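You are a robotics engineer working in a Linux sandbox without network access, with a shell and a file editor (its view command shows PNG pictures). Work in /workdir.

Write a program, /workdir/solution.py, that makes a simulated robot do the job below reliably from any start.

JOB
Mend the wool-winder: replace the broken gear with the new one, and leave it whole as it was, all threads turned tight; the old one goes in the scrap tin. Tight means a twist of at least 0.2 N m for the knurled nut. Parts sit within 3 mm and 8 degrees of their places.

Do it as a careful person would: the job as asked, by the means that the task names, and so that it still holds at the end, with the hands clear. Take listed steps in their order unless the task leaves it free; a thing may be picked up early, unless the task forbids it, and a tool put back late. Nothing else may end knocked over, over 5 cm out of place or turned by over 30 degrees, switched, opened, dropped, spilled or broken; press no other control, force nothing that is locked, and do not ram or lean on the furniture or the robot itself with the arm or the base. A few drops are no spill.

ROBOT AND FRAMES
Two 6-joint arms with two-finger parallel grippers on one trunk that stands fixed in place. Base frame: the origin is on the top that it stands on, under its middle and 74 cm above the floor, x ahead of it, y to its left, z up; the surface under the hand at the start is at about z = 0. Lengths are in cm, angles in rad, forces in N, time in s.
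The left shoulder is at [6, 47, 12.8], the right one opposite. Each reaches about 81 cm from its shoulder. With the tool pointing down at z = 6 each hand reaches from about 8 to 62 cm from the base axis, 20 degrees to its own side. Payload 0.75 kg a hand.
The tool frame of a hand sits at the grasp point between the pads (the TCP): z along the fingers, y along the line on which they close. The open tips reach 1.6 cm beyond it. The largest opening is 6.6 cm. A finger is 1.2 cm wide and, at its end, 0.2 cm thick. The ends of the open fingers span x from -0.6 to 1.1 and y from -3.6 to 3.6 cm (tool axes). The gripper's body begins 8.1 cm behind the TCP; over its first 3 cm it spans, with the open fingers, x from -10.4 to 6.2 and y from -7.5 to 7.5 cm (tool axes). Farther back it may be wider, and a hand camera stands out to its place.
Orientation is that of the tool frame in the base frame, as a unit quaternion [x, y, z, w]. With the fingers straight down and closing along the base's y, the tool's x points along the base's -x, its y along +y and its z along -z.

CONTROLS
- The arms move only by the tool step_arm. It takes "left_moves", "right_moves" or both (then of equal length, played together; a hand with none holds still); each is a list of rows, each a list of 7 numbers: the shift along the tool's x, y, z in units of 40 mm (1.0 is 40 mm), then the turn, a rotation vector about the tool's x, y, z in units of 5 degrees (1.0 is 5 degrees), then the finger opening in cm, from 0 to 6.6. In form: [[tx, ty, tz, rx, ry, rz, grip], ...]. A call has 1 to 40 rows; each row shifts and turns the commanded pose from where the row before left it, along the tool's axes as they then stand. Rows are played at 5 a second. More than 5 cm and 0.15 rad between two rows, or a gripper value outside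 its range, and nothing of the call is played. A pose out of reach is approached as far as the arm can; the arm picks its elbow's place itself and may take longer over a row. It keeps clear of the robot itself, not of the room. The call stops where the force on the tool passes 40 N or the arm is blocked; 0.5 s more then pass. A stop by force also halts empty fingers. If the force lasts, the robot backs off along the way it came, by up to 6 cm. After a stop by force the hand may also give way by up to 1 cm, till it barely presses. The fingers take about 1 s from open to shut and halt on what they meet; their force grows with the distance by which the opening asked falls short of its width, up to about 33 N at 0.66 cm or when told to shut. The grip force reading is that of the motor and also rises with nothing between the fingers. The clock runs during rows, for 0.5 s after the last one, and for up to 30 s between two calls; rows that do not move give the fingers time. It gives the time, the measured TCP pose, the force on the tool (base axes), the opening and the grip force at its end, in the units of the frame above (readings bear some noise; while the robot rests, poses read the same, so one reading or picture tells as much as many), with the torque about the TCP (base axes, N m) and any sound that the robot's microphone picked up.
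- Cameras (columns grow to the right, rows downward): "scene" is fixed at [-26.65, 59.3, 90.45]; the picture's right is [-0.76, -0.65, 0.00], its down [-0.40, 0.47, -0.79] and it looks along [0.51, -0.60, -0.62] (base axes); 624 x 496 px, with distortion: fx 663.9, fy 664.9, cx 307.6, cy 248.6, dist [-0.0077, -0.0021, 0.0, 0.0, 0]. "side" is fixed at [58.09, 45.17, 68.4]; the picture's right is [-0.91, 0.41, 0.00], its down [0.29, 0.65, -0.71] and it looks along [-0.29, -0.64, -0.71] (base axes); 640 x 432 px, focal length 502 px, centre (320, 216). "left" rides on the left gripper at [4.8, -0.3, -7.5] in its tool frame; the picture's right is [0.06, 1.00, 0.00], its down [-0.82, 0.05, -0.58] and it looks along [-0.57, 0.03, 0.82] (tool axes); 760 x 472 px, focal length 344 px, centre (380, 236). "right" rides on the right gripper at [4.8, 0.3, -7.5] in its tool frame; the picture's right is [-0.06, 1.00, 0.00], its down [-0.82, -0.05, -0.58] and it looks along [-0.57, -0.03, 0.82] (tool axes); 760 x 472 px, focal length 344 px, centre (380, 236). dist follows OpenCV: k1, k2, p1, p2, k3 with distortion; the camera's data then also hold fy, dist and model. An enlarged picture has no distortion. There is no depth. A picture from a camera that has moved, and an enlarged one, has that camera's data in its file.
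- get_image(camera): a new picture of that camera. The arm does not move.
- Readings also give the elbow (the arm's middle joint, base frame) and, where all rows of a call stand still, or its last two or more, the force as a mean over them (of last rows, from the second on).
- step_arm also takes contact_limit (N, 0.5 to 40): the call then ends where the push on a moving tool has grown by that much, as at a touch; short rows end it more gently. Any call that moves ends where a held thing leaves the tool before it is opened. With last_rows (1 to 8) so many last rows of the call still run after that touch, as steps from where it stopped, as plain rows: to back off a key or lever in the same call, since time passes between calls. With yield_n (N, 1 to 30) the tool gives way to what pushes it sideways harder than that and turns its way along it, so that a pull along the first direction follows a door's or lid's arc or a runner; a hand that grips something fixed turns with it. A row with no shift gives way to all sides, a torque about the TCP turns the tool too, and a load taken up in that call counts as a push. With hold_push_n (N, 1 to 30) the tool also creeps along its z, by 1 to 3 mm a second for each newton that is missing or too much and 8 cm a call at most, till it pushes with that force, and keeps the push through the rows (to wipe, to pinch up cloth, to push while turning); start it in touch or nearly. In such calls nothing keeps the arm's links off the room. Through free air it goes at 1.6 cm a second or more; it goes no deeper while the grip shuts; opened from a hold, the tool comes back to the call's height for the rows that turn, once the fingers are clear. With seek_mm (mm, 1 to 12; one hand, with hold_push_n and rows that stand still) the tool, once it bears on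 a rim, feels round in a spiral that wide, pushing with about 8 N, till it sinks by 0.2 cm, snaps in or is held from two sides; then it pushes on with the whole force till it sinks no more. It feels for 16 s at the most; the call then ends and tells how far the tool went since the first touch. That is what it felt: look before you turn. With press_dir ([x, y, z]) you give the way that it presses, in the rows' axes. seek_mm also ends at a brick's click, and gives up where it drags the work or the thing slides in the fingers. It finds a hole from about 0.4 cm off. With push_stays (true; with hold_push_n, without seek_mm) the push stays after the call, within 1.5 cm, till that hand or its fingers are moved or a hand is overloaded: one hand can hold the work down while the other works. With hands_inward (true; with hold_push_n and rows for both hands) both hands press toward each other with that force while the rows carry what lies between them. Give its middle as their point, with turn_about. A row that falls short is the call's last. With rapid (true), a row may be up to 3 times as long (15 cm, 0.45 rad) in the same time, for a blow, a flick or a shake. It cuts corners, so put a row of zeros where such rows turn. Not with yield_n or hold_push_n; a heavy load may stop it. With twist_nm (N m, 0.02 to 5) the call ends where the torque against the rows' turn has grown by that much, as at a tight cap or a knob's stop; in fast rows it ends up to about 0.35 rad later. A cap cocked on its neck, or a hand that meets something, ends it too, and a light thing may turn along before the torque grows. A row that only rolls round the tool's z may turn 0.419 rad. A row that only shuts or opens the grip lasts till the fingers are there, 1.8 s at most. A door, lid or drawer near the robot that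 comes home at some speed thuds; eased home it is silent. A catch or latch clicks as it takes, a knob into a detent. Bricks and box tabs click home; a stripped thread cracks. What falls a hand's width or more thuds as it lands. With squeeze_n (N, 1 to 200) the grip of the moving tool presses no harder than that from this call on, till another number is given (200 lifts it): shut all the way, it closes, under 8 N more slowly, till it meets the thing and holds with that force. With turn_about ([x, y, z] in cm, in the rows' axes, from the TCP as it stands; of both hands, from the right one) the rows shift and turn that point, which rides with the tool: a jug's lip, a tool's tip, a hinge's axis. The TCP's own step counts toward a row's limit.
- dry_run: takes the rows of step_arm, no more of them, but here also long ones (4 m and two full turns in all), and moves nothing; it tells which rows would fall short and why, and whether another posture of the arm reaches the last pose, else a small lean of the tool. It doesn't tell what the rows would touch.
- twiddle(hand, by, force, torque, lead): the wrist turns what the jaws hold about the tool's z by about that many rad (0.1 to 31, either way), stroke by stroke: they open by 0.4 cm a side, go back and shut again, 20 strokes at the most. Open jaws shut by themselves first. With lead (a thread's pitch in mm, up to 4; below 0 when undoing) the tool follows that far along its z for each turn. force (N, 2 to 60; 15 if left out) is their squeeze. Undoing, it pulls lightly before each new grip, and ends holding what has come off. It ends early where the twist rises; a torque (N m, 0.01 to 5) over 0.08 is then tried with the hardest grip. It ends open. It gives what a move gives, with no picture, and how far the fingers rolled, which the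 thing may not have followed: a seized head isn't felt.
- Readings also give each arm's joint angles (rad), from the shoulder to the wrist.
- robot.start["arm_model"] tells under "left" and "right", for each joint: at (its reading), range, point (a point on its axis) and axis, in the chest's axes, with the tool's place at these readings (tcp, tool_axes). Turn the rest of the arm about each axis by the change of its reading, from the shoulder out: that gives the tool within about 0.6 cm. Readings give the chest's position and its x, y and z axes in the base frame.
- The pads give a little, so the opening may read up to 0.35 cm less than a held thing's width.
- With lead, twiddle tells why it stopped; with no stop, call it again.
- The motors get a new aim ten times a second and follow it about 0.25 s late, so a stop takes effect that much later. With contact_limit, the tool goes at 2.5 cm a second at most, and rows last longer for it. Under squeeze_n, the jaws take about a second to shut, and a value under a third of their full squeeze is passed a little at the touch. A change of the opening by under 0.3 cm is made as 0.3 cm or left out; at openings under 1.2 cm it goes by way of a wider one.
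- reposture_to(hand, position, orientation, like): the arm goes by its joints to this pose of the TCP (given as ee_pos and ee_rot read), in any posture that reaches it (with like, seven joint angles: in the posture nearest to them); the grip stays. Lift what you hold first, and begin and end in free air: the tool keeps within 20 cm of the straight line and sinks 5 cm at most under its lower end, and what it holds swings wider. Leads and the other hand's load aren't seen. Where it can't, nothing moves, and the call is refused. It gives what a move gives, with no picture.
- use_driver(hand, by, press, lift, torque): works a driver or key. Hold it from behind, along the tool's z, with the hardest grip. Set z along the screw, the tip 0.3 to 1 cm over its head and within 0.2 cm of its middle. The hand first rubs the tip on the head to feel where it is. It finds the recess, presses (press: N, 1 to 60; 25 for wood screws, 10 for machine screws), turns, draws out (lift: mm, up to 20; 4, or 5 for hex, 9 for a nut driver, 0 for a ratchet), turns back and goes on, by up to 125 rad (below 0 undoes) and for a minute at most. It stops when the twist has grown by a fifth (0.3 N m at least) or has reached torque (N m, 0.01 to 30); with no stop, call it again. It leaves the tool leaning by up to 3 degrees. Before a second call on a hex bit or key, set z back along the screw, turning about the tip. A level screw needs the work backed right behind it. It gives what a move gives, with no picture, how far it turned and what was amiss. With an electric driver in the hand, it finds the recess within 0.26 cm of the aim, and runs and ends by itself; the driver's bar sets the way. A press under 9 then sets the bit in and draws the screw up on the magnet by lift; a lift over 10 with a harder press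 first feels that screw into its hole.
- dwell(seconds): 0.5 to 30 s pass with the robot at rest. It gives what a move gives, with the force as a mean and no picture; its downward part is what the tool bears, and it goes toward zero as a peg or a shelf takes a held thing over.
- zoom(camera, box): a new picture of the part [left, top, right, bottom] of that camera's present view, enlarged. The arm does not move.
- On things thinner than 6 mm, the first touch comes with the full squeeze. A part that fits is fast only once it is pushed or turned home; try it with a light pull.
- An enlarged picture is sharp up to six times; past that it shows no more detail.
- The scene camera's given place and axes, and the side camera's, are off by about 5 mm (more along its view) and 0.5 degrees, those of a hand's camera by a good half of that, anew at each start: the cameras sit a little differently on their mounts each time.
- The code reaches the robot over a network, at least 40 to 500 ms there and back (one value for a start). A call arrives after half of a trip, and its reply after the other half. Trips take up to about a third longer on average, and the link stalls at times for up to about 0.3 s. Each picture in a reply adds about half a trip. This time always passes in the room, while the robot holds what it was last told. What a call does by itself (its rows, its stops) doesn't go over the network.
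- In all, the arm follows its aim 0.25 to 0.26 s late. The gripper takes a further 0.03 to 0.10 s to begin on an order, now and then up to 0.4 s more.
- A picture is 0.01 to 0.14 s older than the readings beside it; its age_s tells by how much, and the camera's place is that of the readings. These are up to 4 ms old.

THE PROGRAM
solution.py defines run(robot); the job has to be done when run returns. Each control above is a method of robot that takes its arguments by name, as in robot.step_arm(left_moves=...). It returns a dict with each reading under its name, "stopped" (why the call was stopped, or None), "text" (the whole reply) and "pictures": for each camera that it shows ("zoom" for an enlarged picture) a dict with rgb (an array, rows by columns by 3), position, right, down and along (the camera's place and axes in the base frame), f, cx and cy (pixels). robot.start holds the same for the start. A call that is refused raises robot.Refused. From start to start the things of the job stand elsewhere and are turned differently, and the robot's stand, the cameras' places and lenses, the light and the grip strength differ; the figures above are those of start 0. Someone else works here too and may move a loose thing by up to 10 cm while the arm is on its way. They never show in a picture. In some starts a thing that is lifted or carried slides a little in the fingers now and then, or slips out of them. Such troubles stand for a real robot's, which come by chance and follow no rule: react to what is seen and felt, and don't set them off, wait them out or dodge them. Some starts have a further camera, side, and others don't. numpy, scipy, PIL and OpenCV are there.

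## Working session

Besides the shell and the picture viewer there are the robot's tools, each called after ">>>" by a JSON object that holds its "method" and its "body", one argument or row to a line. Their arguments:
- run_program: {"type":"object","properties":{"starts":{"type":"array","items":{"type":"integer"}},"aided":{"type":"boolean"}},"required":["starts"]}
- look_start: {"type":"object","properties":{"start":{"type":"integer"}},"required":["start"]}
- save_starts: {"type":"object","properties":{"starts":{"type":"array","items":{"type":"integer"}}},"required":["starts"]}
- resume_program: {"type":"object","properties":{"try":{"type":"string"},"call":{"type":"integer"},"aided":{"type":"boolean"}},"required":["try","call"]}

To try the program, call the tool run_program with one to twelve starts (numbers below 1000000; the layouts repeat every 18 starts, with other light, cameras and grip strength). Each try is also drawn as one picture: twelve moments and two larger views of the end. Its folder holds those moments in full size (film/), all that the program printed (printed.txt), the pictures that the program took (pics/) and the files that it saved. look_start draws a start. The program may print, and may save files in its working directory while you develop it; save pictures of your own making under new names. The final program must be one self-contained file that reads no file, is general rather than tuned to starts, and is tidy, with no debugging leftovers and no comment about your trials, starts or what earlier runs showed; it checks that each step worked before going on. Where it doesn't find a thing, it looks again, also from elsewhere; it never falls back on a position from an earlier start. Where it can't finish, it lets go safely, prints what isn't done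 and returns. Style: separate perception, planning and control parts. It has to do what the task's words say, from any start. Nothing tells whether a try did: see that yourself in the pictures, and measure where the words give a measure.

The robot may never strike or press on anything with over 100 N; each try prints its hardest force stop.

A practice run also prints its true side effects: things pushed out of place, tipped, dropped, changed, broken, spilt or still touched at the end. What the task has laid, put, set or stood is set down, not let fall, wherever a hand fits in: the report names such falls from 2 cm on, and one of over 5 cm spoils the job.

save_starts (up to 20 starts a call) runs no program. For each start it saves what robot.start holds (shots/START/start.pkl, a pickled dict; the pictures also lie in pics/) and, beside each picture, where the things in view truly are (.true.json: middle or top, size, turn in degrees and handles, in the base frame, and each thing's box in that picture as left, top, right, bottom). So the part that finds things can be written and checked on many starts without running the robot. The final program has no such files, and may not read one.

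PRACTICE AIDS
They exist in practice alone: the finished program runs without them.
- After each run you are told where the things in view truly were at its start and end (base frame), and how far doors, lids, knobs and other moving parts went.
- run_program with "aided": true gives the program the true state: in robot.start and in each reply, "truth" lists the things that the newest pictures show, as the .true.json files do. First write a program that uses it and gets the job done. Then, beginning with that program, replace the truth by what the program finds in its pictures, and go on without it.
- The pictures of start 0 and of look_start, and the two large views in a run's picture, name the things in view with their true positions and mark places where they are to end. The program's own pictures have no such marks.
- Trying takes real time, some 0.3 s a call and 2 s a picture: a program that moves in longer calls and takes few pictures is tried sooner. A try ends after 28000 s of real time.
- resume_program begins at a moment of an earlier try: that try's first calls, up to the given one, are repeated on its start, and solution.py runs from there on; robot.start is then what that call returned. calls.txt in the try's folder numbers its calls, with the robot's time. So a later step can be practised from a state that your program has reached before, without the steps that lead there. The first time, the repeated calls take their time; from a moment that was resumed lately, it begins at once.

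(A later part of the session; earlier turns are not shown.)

View /workdir/v/a.png

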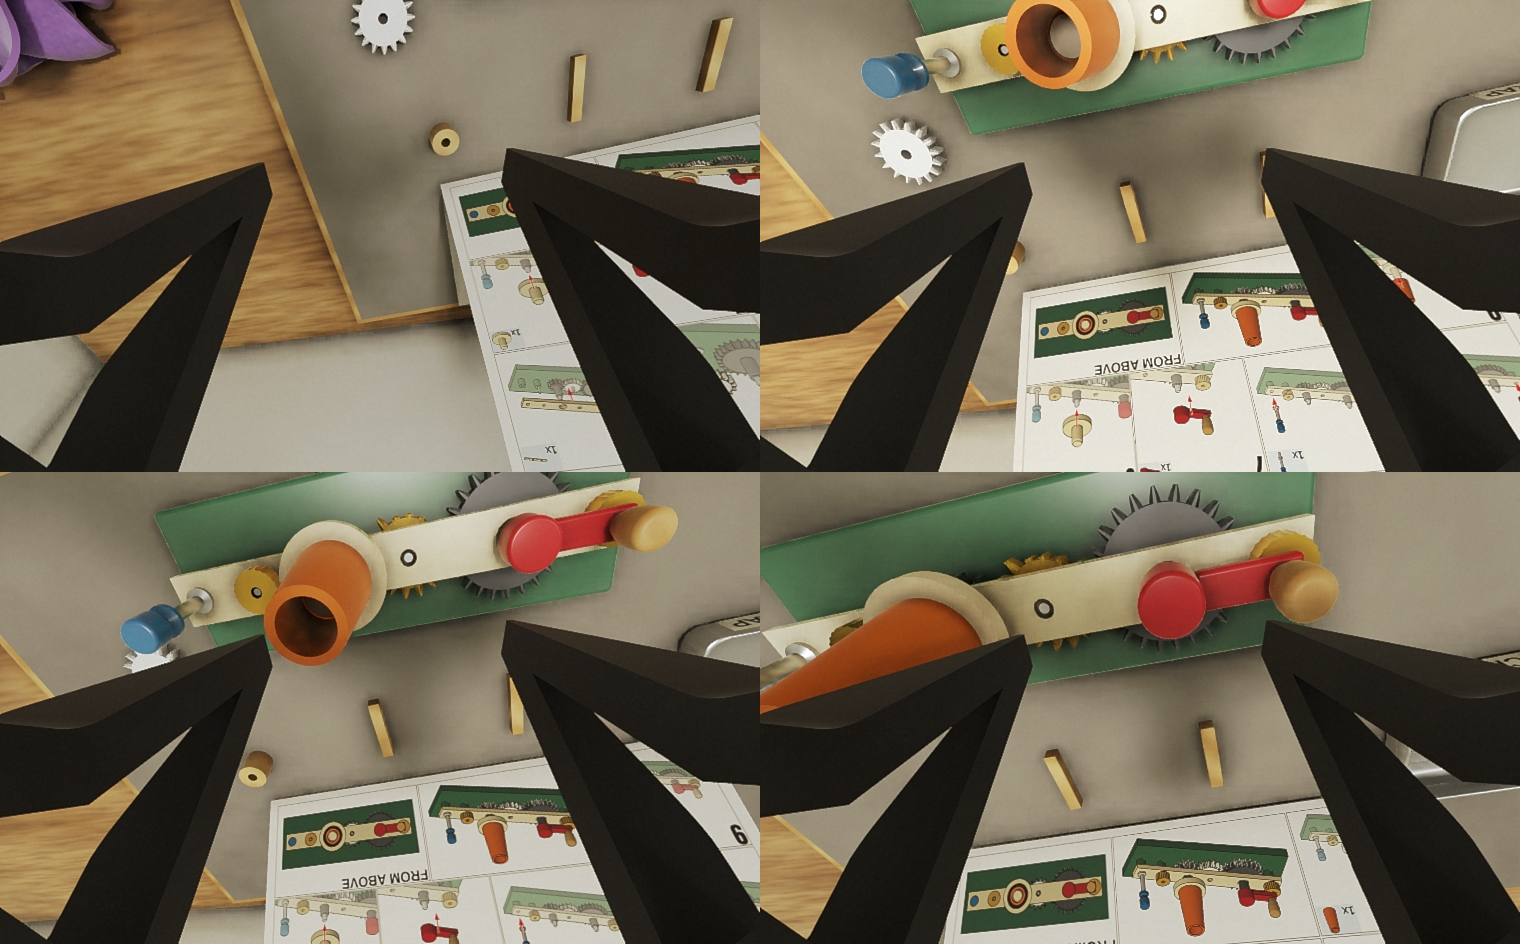

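```bash
cd /workdir
cat > solution.py <<'E'
import numpy as np, pickle, time
from scipy.spatial.transform import Rotation as Rot
DOWN=np.diag([-1.,1,-1])
def Rz(d): return Rot.from_euler('z',d,degrees=True).as_matrix()
LOG=[]
class Arm:
    def __init__(s,robot,side):
        s.robot=robot; s.side=side; s.r=robot.start
        s.p,s.R=s.read(); s.grip=6.6
    def read(s): return np.array(s.r[s.side+'_ee_pos']),Rot.from_quat(s.r[s.side+'_ee_rot']).as_matrix()
    def go(s,p,R=None,step=2.5,still=0,**kw):
        R=s.R if R is None else R; p=np.array(p,float)
        rv=Rot.from_matrix(s.R.T@R).as_rotvec()
        n=max(1,int(np.ceil(max(np.linalg.norm(p-s.p)/step,np.linalg.norm(rv)/0.12))))
        rows=[];Rc=s.R
        for i in range(n):
            rows.append([*(Rc.T@(p-s.p)/n/4),*(np.degrees(rv)/n/5),s.grip]); Rc=Rc@Rot.from_rotvec(rv/n).as_matrix()
        rows+=[[0]*6+[s.grip]]*still
        s.r=s.robot.step_arm(**{s.side+'_moves':[[float(x) for x in r] for r in rows]},**kw)
        s.p,s.R=p,R
    def shot(s):
        r=s.robot.get_image(camera=s.side)
        LOG.append(dict(side=s.side,cmd=(s.p,s.R),r=s.r,pic=r['pictures'][s.side],img=r,grip=s.grip))
def run(robot):
    T={t['name']:t for t in robot.start['truth']}
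    c=np.array(T['winder base']['centre']); c[2]=0
    L=Arm(robot,'left'); a=Arm(robot,'right')
    L.go([25,35,25],DOWN)
    for d,yaw in [((-1,0,20),0),((-1,0,26),0),((-1,0,20),0),((-3,0,20),0),((-1,0,20),0),((-1,-4,20),0),((-1,0,20),0),((-1,4,20),0),((-1,0,20),0),((-8,0,22),0),((-8,-10,22),0),((-1,-10,22),0),((-1,8,20),0),
                  ((0,0,20),30),((0,-3,20),60),((0,-5,20),90),((0,-12,20),90),((0,0,20),0),((0,0,20),-30),((0,3,20),-60),((0,5,20),-90),((0,10,20),-90),((-1,0,20),0)]:
        a.go(c+d,Rz(yaw)@DOWN,still=2); a.shot()
    for box in [[140,0,400,162],[280,0,540,162],[440,0,700,162]]:
        robot.zoom(camera='right',box=box)
    for g in [5,4,3,2,1,0,6.6]:
        a.grip=g; a.go(a.p,still=4); a.shot()
    pickle.dump(dict(log=LOG,start=robot.start),open('log.pkl','wb'))
E
```

```text
(no output)
```

>>> {"method": "run_program", "body": {
  "starts": [4,0],
  "aided": true
}}

```text
start 4: the program ran to its end; ended at 73 s after 64 calls; force stops 0; side effects: none; picture: runs/004_start4/film.png
truly, at the start (base frame, cm): winder base middle [29.0, -11.8, 3.5], turned -99.0 degrees; large gear middle [30.1, -4.8, 5.3], turned -99.0 degrees; small gear middle [28.5, -15.0, 5.3], turned -99.0 degrees; new gear middle [28.7, -30.8, 1.5], turned -91.0 degrees; bridge plate middle [29.0, -11.9, 4.6], turned -99.0 degrees; yarn guide middle [27.2, -24.0, 7.3], turned -99.0 degrees; winding cone middle [28.5, -15.0, 11.2], turned -99.0 degrees; knurled nut middle [30.8, 0.0, 5.6], turned -99.0 degrees; knurled nut middle [27.8, -19.8, 5.6], turned -99.0 degrees; push-on crank middle [30.4, -2.8, 8.5], turned -99.0 degrees; push-on turntable middle [28.5, -15.0, 8.7], turned -99.0 degrees; broken gear middle [29.3, -10.8,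 3.3], turned -87.0 degrees; scrap tin top [47.0, 13.9, 1.3], turned -91.0 degrees; scrap tin middle [47.0, 13.9, 2.3], turned -91.0 degrees; winder board middle [46.1, -8.6, 1.7], turned -91.0 degrees; winder leaflet middle [62.0, -8.9, 14.2], turned -91.0 degrees
truly, at the end (base frame, cm): winder base middle [29.0, -11.8, 3.5], turned -99.0 degrees; large gear middle [30.1, -4.8, 5.3], turned -99.0 degrees; small gear middle [28.5, -15.0, 5.3], turned -99.0 degrees; new gear middle [28.7, -30.8, 1.5], turned -91.0 degrees; bridge plate middle [29.0, -11.9, 4.6], turned -99.0 degrees; yarn guide middle [27.2, -24.0, 7.3], turned -99.0 degrees; winding cone middle [28.5, -15.0, 11.2], turned -99.0 degrees; knurled nut middle [30.8, 0.0, 5.6], turned -99.0 degrees; knurled nut middle [27.8, -19.8, 5.6], turned -99.0 degrees; push-on crank middle [30.4, -2.8, 8.5], turned -99.0 degrees; push-on turntable middle [28.5, -15.0, 8.7], turned -99.0 degrees; broken gear middle [29.3, -10.8, 3.3], turned -87.0 degrees; scrap tin top [47.0, 13.9, 1.3], turned -91.0 degrees; small t-shirt middle [31.1, 43.9, 3.2], its own corners (two of the hem, then the upper outer ends) [[23.2, 43.5, 0.1], [30.4, 44.3, 0.1], [36.0, 34.1, 0.1], [25.6, 51.6, 0.1]], the middle of its top edge [39.5, 41.7, 0.5], 20% lying open; winder board middle [46.1, -8.6, 1.7], turned -91.0 degrees; winder leaflet middle [62.0, -8.9, 14.2], turned -91.0 degrees

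start 0: the program ran to its end; ended at 85 s after 64 calls; force stops 0; side effects: none; picture: runs/004_start0/film.png
truly, at the start (base frame, cm): winder base middle [34.2, -11.8, 3.5], turned -91.0 degrees; large gear middle [34.3, -4.7, 5.3], turned -91.0 degrees; small gear middle [34.1, -15.0, 5.3], turned -91.0 degrees; new gear middle [31.7, -32.5, 1.5], turned -31.0 degrees; bridge plate middle [34.2, -11.9, 4.6], turned -91.0 degrees; yarn guide middle [34.0, -24.1, 7.3], turned -91.0 degrees; winding cone middle [34.1, -15.0, 11.2], turned -91.0 degrees; knurled nut middle [34.3, 0.2, 5.6], turned -91.0 degrees; knurled nut middle [34.1, -19.9, 5.6], turned -91.0 degrees; push-on crank middle [34.3, -2.7, 8.5], turned -91.0 degrees; push-on turntable middle [34.1, -15.0, 8.7], turned -91.0 degrees; broken gear middle [34.3, -10.7, 3.3], turned -80.0 degrees; scrap tin top [42.6, 14.0, 1.3], turned -87.0 degrees; scrap tin middle [42.6, 14.0, 2.3], turned -87.0 degrees; winder board middle [43.3, -8.5, 1.7], turned -87.0 degrees; winder leaflet middle [59.1, -7.7, 14.2], turned -87.0 degrees
truly, at the end (base frame, cm): winder base middle [34.2, -11.8, 3.5], turned -91.0 degrees; large gear middle [34.3, -4.7, 5.3], turned -91.0 degrees; small gear middle [34.1, -15.0, 5.3], turned -91.0 degrees; new gear middle [31.7, -32.5, 1.5], turned -31.0 degrees; bridge plate middle [34.2, -11.9, 4.6], turned -91.0 degrees; yarn guide middle [34.0, -24.1, 7.3], turned -91.0 degrees; winding cone middle [34.1, -15.0, 11.2], turned -91.0 degrees; knurled nut middle [34.3, 0.2, 5.6], turned -91.0 degrees; knurled nut middle [34.1, -19.9, 5.6], turned -91.0 degrees; push-on crank middle [34.3, -2.7, 8.5], turned -91.0 degrees; push-on turntable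 middle [34.1, -15.0, 8.7], turned -91.0 degrees; broken gear middle [34.3, -10.7, 3.3], turned -80.0 degrees; scrap tin top [42.6, 14.0, 1.3], turned -87.0 degrees; winder board middle [43.3, -8.5, 1.7], turned -87.0 degrees; small t-shirt middle [31.1, 43.9, 3.2], its own corners (two of the hem, then the upper outer ends) [[23.2, 43.5, 0.1], [30.4, 44.3, 0.1], [36.0, 34.1, 0.1], [25.6, 51.6, 0.1]], the middle of its top edge [39.5, 41.7, 0.5], 20% lying open; winder leaflet middle [59.1, -7.7, 14.2], turned -87.0 degrees
```

```bash
cd /workdir; cat > mont.py <<'E'
import sys
from PIL import Image
def mont(ims,cols,out,scale=1):
    ims=[Image.open(i) if isinstance(i,str) else (i if isinstance(i,Image.Image) else Image.fromarray(i)) for i in ims]
    ims=[i.resize((int(i.width*scale),int(i.height*scale)),Image.LANCZOS) if scale!=1 else i for i in ims]
    w=max(i.width for i in ims);h=max(i.height for i in ims)
    M=Image.new('RGB',(w*cols,h*((len(ims)+cols-1)//cols)))
    for k,i in enumerate(ims): M.paste(i,((k%cols)*w,(k//cols)*h))
    M.save(out)
if __name__=='__main__': mont(sys.argv[4:],int(sys.argv[2]),sys.argv[1],float(sys.argv[3]))
E
ls runs/004_start4 ; python3 mont.py v/a.png 2 1 runs/004_start4/pics/*zoom.png $(ls runs/004_start4/pics/*right.png | tail -2 | head -1)
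```

```text
calls.txt
film
film.png
log.pkl
pics
printed.txt
solution.py
```

View /workdir/v/a.png

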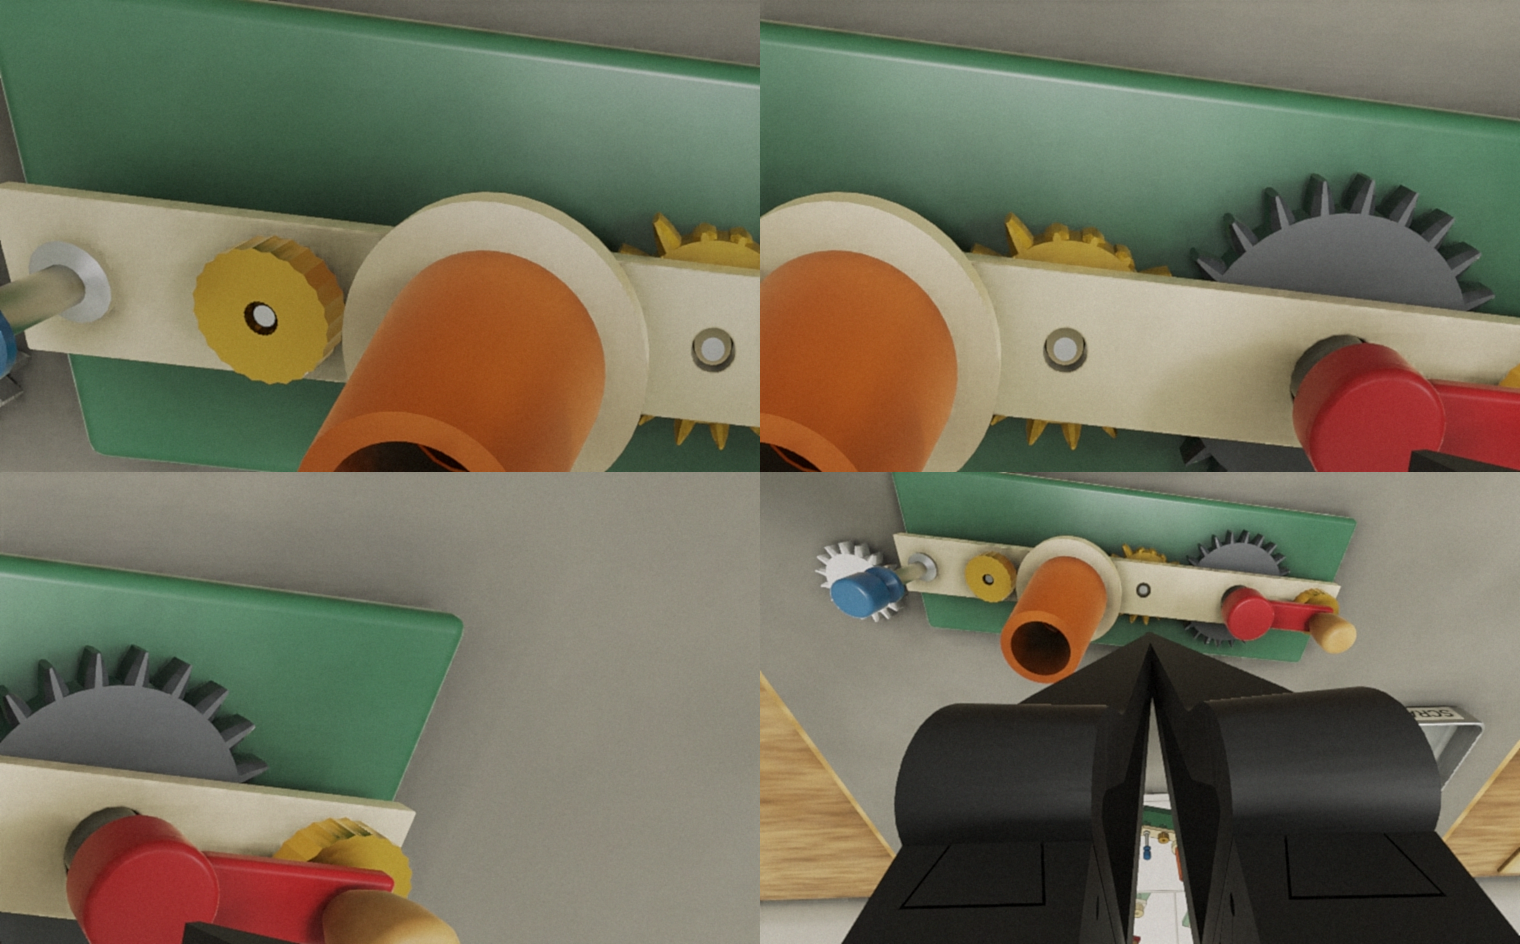

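```bash
cd /workdir; python3 - <<'E'
import pickle,numpy as np
for s in range(18):
    d=pickle.load(open(f'shots/{s}/start.pkl','rb'))['pictures']
    print(s,[(c,p['rgb'].shape[1],p['f'],p['cx'],'D' if 'dist' in p else '') for c,p in d.items()], d['scene']['position'], d['side']['position'])
E
python3 - <<'E'
import pickle,cv2,numpy as np
from mont import mont
L=pickle.load(open('runs/004_start4/log.pkl','rb'))['log']
ims=[]
for l in L[-7:][:6]:
    ims.append(cv2.LUT(l['pic']['rgb'],(255*(np.arange(256)/255)**.6).astype('uint8'))); print(l['r']['right_finger_gap'])
mont(ims[0:5:2]+[cv2.LUT(L[-1]['pic']['rgb'],(255*(np.arange(256)/255)**.6).astype('uint8'))],2,'v/a.png')
print(L[-1]['r']['right_finger_gap'])
E
```

```text
0 [('scene', 624, 663.9, 307.6, 'D'), ('right', 760, 343.6, 380.0, ''), ('left', 760, 343.6, 380.0, ''), ('side', 640, 501.6, 320.0, '')] [-26.65  59.3   90.45] [58.09 45.17 68.4 ]
1 [('scene', 624, 663.9, 307.6, 'D'), ('right', 760, 343.6, 380.0, ''), ('left', 760, 343.6, 380.0, ''), ('side', 640, 593.5, 320.0, '')] [-29.97  53.78  72.5 ] [-24.74 -55.7   72.48]
2 [('scene', 624, 663.9, 307.6, 'D'), ('right', 760, 343.6, 380.0, ''), ('left', 760, 343.6, 380.0, ''), ('side', 640, 564.7, 320.0, '')] [-37.04  60.26  83.5 ] [54.85 51.97 63.77]
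3 [('scene', 624, 644.0, 307.6, 'D'), ('right', 760, 343.6, 380.0, ''), ('left', 760, 343.6, 380.0, ''), ('side', 640, 593.5, 320.0, '')] [-18.21  51.42  69.31] [62.03 55.38 68.2 ]
4 [('scene', 624, 607.3, 307.6, 'D'), ('right', 760, 343.6, 380.0, ''), ('left', 760, 343.6, 380.0, ''), ('side', 640, 593.5, 320.0, '')] [-15.3   42.52  64.17] [-54.85  90.74 105.83]
5 [('scene', 624, 663.9, 307.6, 'D'), ('right', 760, 343.6, 380.0, ''), ('left', 760, 343.6, 380.0, ''), ('side', 640, 501.5, 320.0, '')] [-48.94  87.64 107.35] [60.56 47.86 64.04]
6 [('scene', 624, 663.9, 307.6, 'D'), ('right', 760, 343.6, 380.0, ''), ('left', 760, 343.6, 380.0, ''), ('side', 640, 560.0, 320.0, '')] [-31.92  56.02  88.61] [  8.62 -52.18  83.8 ]
7 [('scene', 624, 663.9, 307.6, 'D'), ('right', 760, 343.6, 380.0, ''), ('left', 760, 343.6, 380.0, ''), ('side', 640, 593.5, 320.0, '')] [-30.69 -65.08  96.84] [-2.7  70.61 96.82]
8 [('scene', 624, 663.9, 307.6, 'D'), ('right', 760, 343.6, 380.0, ''), ('left', 760, 343.6, 380.0, ''), ('side', 640, 593.5, 320.0, '')] [-7.52 47.36 67.22] [ 15.59 -70.26  67.22]
9 [('scene', 624, 663.9, 307.6, 'D'), ('right', 760, 343.6, 380.0, ''), ('left', 760, 343.6, 380.0, ''), ('side', 640, 528.7, 320.0, '')] [-56.82  98.17  94.27] [58.91 56.05 57.14]
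10 [('scene', 624, 663.9, 307.6, 'D'), ('right', 760, 343.6, 380.0, ''), ('left', 760, 343.6, 380.0, ''), ('side', 640, 593.5, 320.0, '')] [-56.57  85.22 109.71] [-15.42  40.36  65.9 ]
11 [('scene', 624, 663.9, 307.6, 'D'), ('right', 760, 343.6, 380.0, ''), ('left', 760, 343.6, 380.0, ''), ('side', 640, 593.5, 320.0, '')] [-16.68  58.37 105.77] [ -3.89 -50.36  79.62]
12 [('scene', 624, 663.9, 307.6, 'D'), ('right', 760, 343.6, 380.0, ''), ('left', 760, 343.6, 380.0, ''), ('side', 640, 493.8, 320.0, '')] [-19.35  47.36  56.39] [ 7.24 -8.81 94.22]
13 [('scene', 624, 663.9, 307.6, 'D'), ('right', 760, 343.6, 380.0, ''), ('left', 760, 343.6, 380.0, ''), ('side', 640, 593.5, 320.0, '')] [45.29 75.35 99.7 ] [-28.5   88.94 128.43]
14 [('scene', 624, 663.9, 307.6, 'D'), ('right', 760, 343.6, 380.0, ''), ('left', 760, 343.6, 380.0, ''), ('side', 640, 540.3, 320.0, '')] [-39.07  54.56  79.5 ] [-17.82 -60.3   60.87]
15 [('scene', 624, 663.9, 307.6, 'D'), ('right', 760, 343.6, 380.0, ''), ('left', 760, 343.6, 380.0, ''), ('side', 640, 593.5, 320.0, '')] [-23.87 -44.47  57.22] [-35.48 129.72  93.22]
16 [('scene', 624, 663.9, 307.6, 'D'), ('right', 760, 343.6, 380.0, ''), ('left', 760, 343.6, 380.0, ''), ('side', 640, 593.5, 320.0, '')] [ 2.63 36.03 79.58] [-24.4   75.39 137.47]
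17 [('scene', 624, 663.9, 307.6, 'D'), ('right', 760, 343.6, 380.0, ''), ('left', 760, 343.6, 380.0, ''), ('side', 640, 510.9, 320.0, '')] [-20.21  51.33 106.41] [ 60.84 -44.74  79.72]
4.99
4.0
2.99
2.0
0.99
0.0
6.6
```

View /workdir/v/a.png

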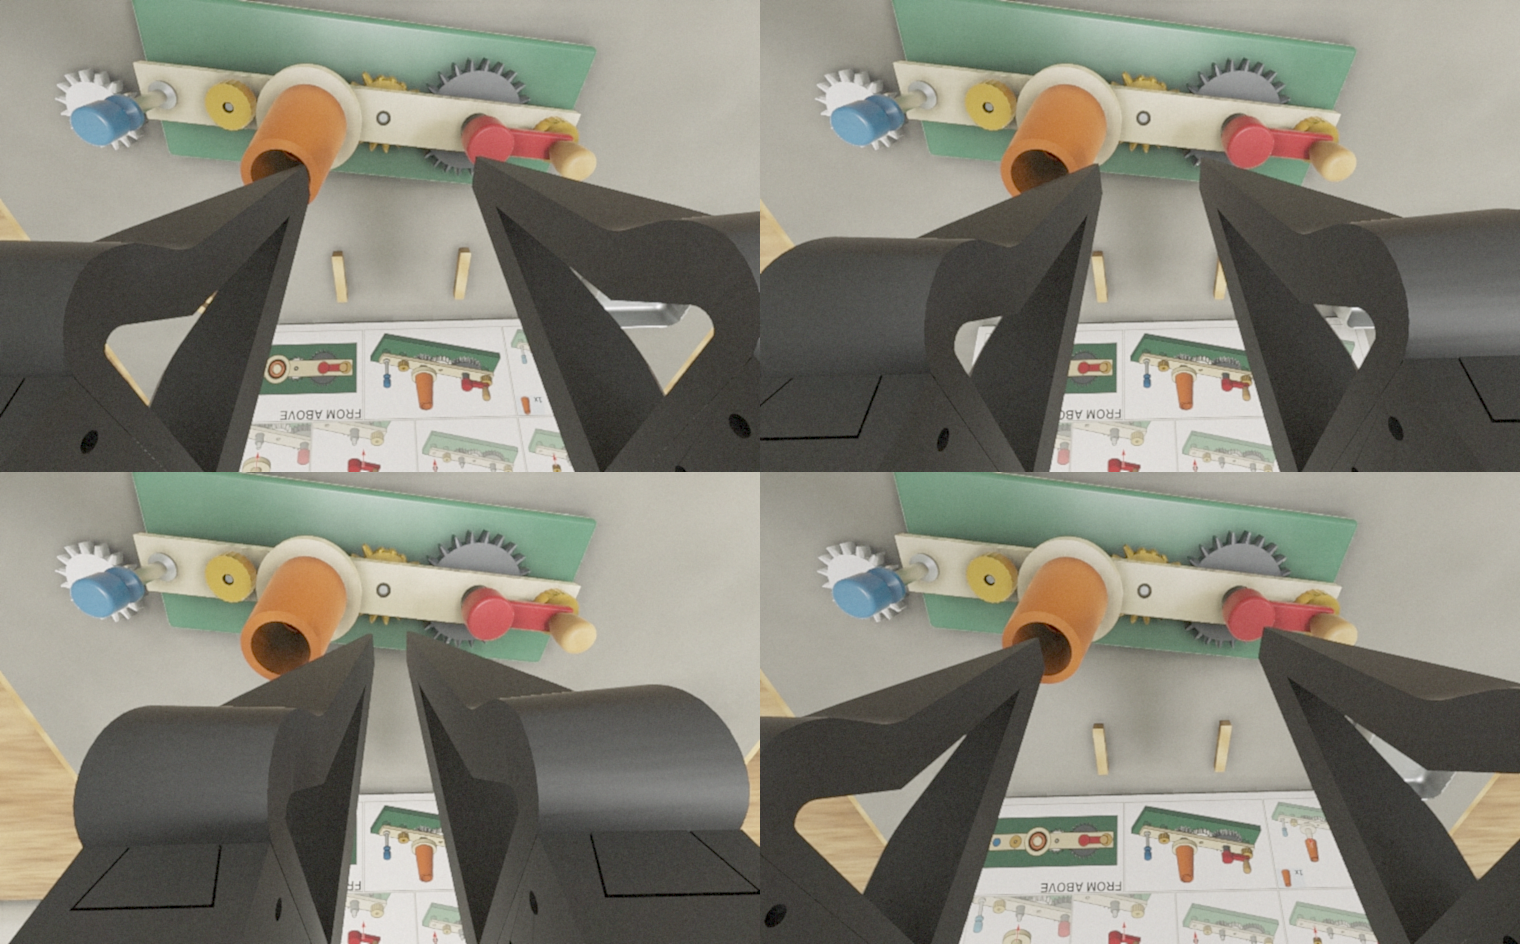

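```bash
cd /workdir; mkdir -p src; cat > src/a_geom.py <<'E'
import numpy as np
import cv2
from scipy.spatial.transform import Rotation

# ======================================================================================
# Geometry: rigid frames and simple convex solids (lengths in cm, angles in rad)
# ======================================================================================

UP = np.array([0.0, 0.0, 1.0])


def unit(v):
    v = np.asarray(v, float)
    return v / np.maximum(np.linalg.norm(v, axis=-1, keepdims=True), 1e-12)


def rot(vector):
    return Rotation.from_rotvec(vector).as_matrix()


def rot_z(angle):
    return rot([0.0, 0.0, angle])


def rotvec(matrix):
    return Rotation.from_matrix(matrix).as_rotvec()


def wrap(angle, period=2 * np.pi):
    return (angle + period / 2) % period - period / 2


class Pose:
    """A rigid frame: x_outer = R @ x_inner + p."""

    def __init__(self, p=(0.0, 0.0, 0.0), R=None):
        self.p = np.array(p, float)
        self.R = np.eye(3) if R is None else np.array(R, float)

    def __matmul__(self, other):
        return Pose(self.R @ other.p + self.p, self.R @ other.R)

    def __call__(self, points):
        return np.asarray(points, float) @ self.R.T + self.p

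    def inv(self):
        return Pose(-self.R.T @ self.p, self.R.T)

    def shifted(self, shift):
        return Pose(self.p + shift, self.R)

    def turned(self, vector, pivot):
        turn = rot(vector)
        return Pose(pivot + turn @ (self.p - pivot), turn @ self.R)

    @property
    def yaw(self):
        return np.arctan2(self.R[1, 0] - self.R[0, 1], self.R[0, 0] + self.R[1, 1])

    @property
    def lean(self):
        return np.arccos(np.clip(self.R[2, 2], -1, 1))


def flat(x, y, z, yaw=0.0):
    return Pose([x, y, z], rot_z(yaw))


def rim_outline(eye, core, tangent, face_a, face_b, radius):
    """Where an edge between two faces, rounded by radius, forms the outline seen from eye."""
    sight = core - eye
    keep = np.sum(face_a * sight, 1) * np.sum(face_b * sight, 1) < 0
    out = unit(np.cross(tangent, sight))
    out *= np.sign(np.sum(out * (face_a + face_b), 1))[:, None]
    return (core + radius * out)[keep], out[keep]


class Round:
    """An upright cylinder or cone; a colour of None means that its outline is not used."""

    def __init__(self, colour, z0, z1, r0, r1=None, at=(0.0, 0.0), bevel=0.0, edges=True):
        self.colour, self.z0, self.z1, self.bevel, self.edges = colour, z0, z1, bevel, edges
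        self.r0, self.r1 = r0, r0 if r1 is None else r1
        self.at = np.array([at[0], at[1], 0.0])
        self.slope = (self.r1 - self.r0) / (z1 - z0)

    def outline(self, eye, spacing):
        count = int(np.clip(2 * np.pi * max(self.r0, self.r1) / spacing, 24, 120))
        angle = np.arange(count) * 2 * np.pi / count
        radial = np.c_[np.cos(angle), np.sin(angle), 0 * angle]
        tangent, side = np.cross(UP, radial), unit(radial - self.slope * UP)
        found = []
        for z, r, way in ((self.z0, self.r0, -1), (self.z1, self.r1, 1)):
            core = self.at + (r - self.bevel) * radial + (z - way * self.bevel) * UP
            found.append(rim_outline(eye, core, tangent, side, 0 * side + way * UP, self.bevel))
        offset = eye - self.at
        ratio = (self.r0 + self.slope * (eye[2] - self.z0)) / max(np.hypot(*offset[:2]), 1e-6)
        heights = np.arange(self.z0 + spacing / 2 + self.bevel, self.z1 - self.bevel, spacing)
        if abs(ratio) < 1 and len(heights):
            for way in (-1, 1):
                a = np.arctan2(offset[1], offset[0]) + way * np.arccos(ratio)
                radial = np.array([np.cos(a), np.sin(a), 0.0])
                radii = self.r0 + self.slope * (heights - self.z0)
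                points = self.at + np.outer(radii, radial) + np.outer(heights, UP)
                found.append((points, 0 * points + unit(radial - self.slope * UP)))
        return [np.vstack(part) for part in zip(*found)]

    def hit(self, eye, rays):
        """Distance along each ray to this solid, or infinity."""
        o = eye - self.at
        r_eye, r_ray = self.r0 + self.slope * (o[2] - self.z0), self.slope * rays[:, 2]
        a = rays[:, 0] ** 2 + rays[:, 1] ** 2 - r_ray ** 2
        b = rays[:, :2] @ o[:2] - r_eye * r_ray
        root = b * b - a * (o[:2] @ o[:2] - r_eye ** 2)
        with np.errstate(all="ignore"):
            t = (-b - np.sqrt(root)) / a
            z = o[2] + t * rays[:, 2]
            best = np.where((z >= self.z0) & (z <= self.z1) & (t > 0), t, np.inf)
            for z, r in ((self.z0, self.r0), (self.z1, self.r1)):
                t = (z - o[2]) / rays[:, 2]
                inside = np.hypot(o[0] + t * rays[:, 0], o[1] + t * rays[:, 1]) <= r
                best = np.where(inside & (t > 0), np.minimum(best, t), best)
        return best


class Spot(Round):
    """A level disc on top of another solid, such as the mouth of a hole."""

    def __init__(self, colour, z, r, at=(0.0, 0.0), edges=True):
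        super().__init__(colour, z, z + 0.004, r, at=at, edges=edges)


class Block:
    """A box along the axes of its body."""

    def __init__(self, colour, low, high, bevel=0.0, edges=True):
        self.colour, self.bevel, self.edges = colour, bevel, edges
        self.low, self.high = np.array(low, float), np.array(high, float)

    def outline(self, eye, spacing):
        axes, ends = np.eye(3), (self.low + self.bevel, self.high - self.bevel)
        found = []
        for along in range(3):
            i, j = (along + 1) % 3, (along + 2) % 3
            steps = np.arange(ends[0][along] + spacing / 2, ends[1][along], spacing)
            for end_i in (0, 1):
                for end_j in (0, 1):
                    core = np.outer(steps, axes[along]) + ends[end_i][i] * axes[i] + ends[end_j][j] * axes[j]
                    found.append(rim_outline(eye, core, 0 * core + axes[along], 0 * core + (2 * end_i - 1) * axes[i],
                                             0 * core + (2 * end_j - 1) * axes[j], self.bevel))
        return [np.vstack(part) for part in zip(*found)]

    def hit(self, eye, rays):
        with np.errstate(all="ignore"):
            a, b = (self.low - eye) / rays, (self.high - eye) / rays
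        enter, leave = np.minimum(a, b).max(1), np.maximum(a, b).min(1)
        return np.where((enter <= leave) & (enter > 0), enter, np.inf)


class Body:
    """Solids that move together."""

    def __init__(self, solids, pose=None):
        self.solids, self.pose = list(solids), pose or Pose()


E
cat > /tmp/col.py <<'E'
import cv2,numpy as np
im=cv2.imread('runs/004_start4/pics/'+sorted(f for f in __import__('os').listdir('runs/004_start4/pics') if f.endswith('right.png'))[-1])[:,:,::-1]
for n,(x,y) in dict(board=(400,250),green=(200,30),greenspec=(380,55),cream=(420,115),orange=(310,110),hole=(280,180),red=(490,140),wood=(575,160),brass=(220,95),yellow=(385,82),gear=(490,88),blue=(95,120),white=(80,95),finger=(200,260),steel=(168,92),rail=(341,275)).items(): print(n,im[y-1:y+2,x-1:x+2].mean((0,1)).round())
E
python3 /tmp/col.py
```

```text
board [111. 108.  95.]
green [ 69. 102.  76.]
greenspec [107. 133. 113.]
cream [182. 177. 156.]
orange [158.  82.  31.]
hole [29. 25. 21.]
red [152.  45.  44.]
wood [179. 152. 108.]
brass [152. 123.  42.]
yellow [150. 122.  50.]
gear [94. 95. 94.]
blue [ 73. 116. 142.]
white [190. 188. 184.]
finger [23. 22. 18.]
steel [165. 164. 162.]
rail [186. 169. 120.]
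```

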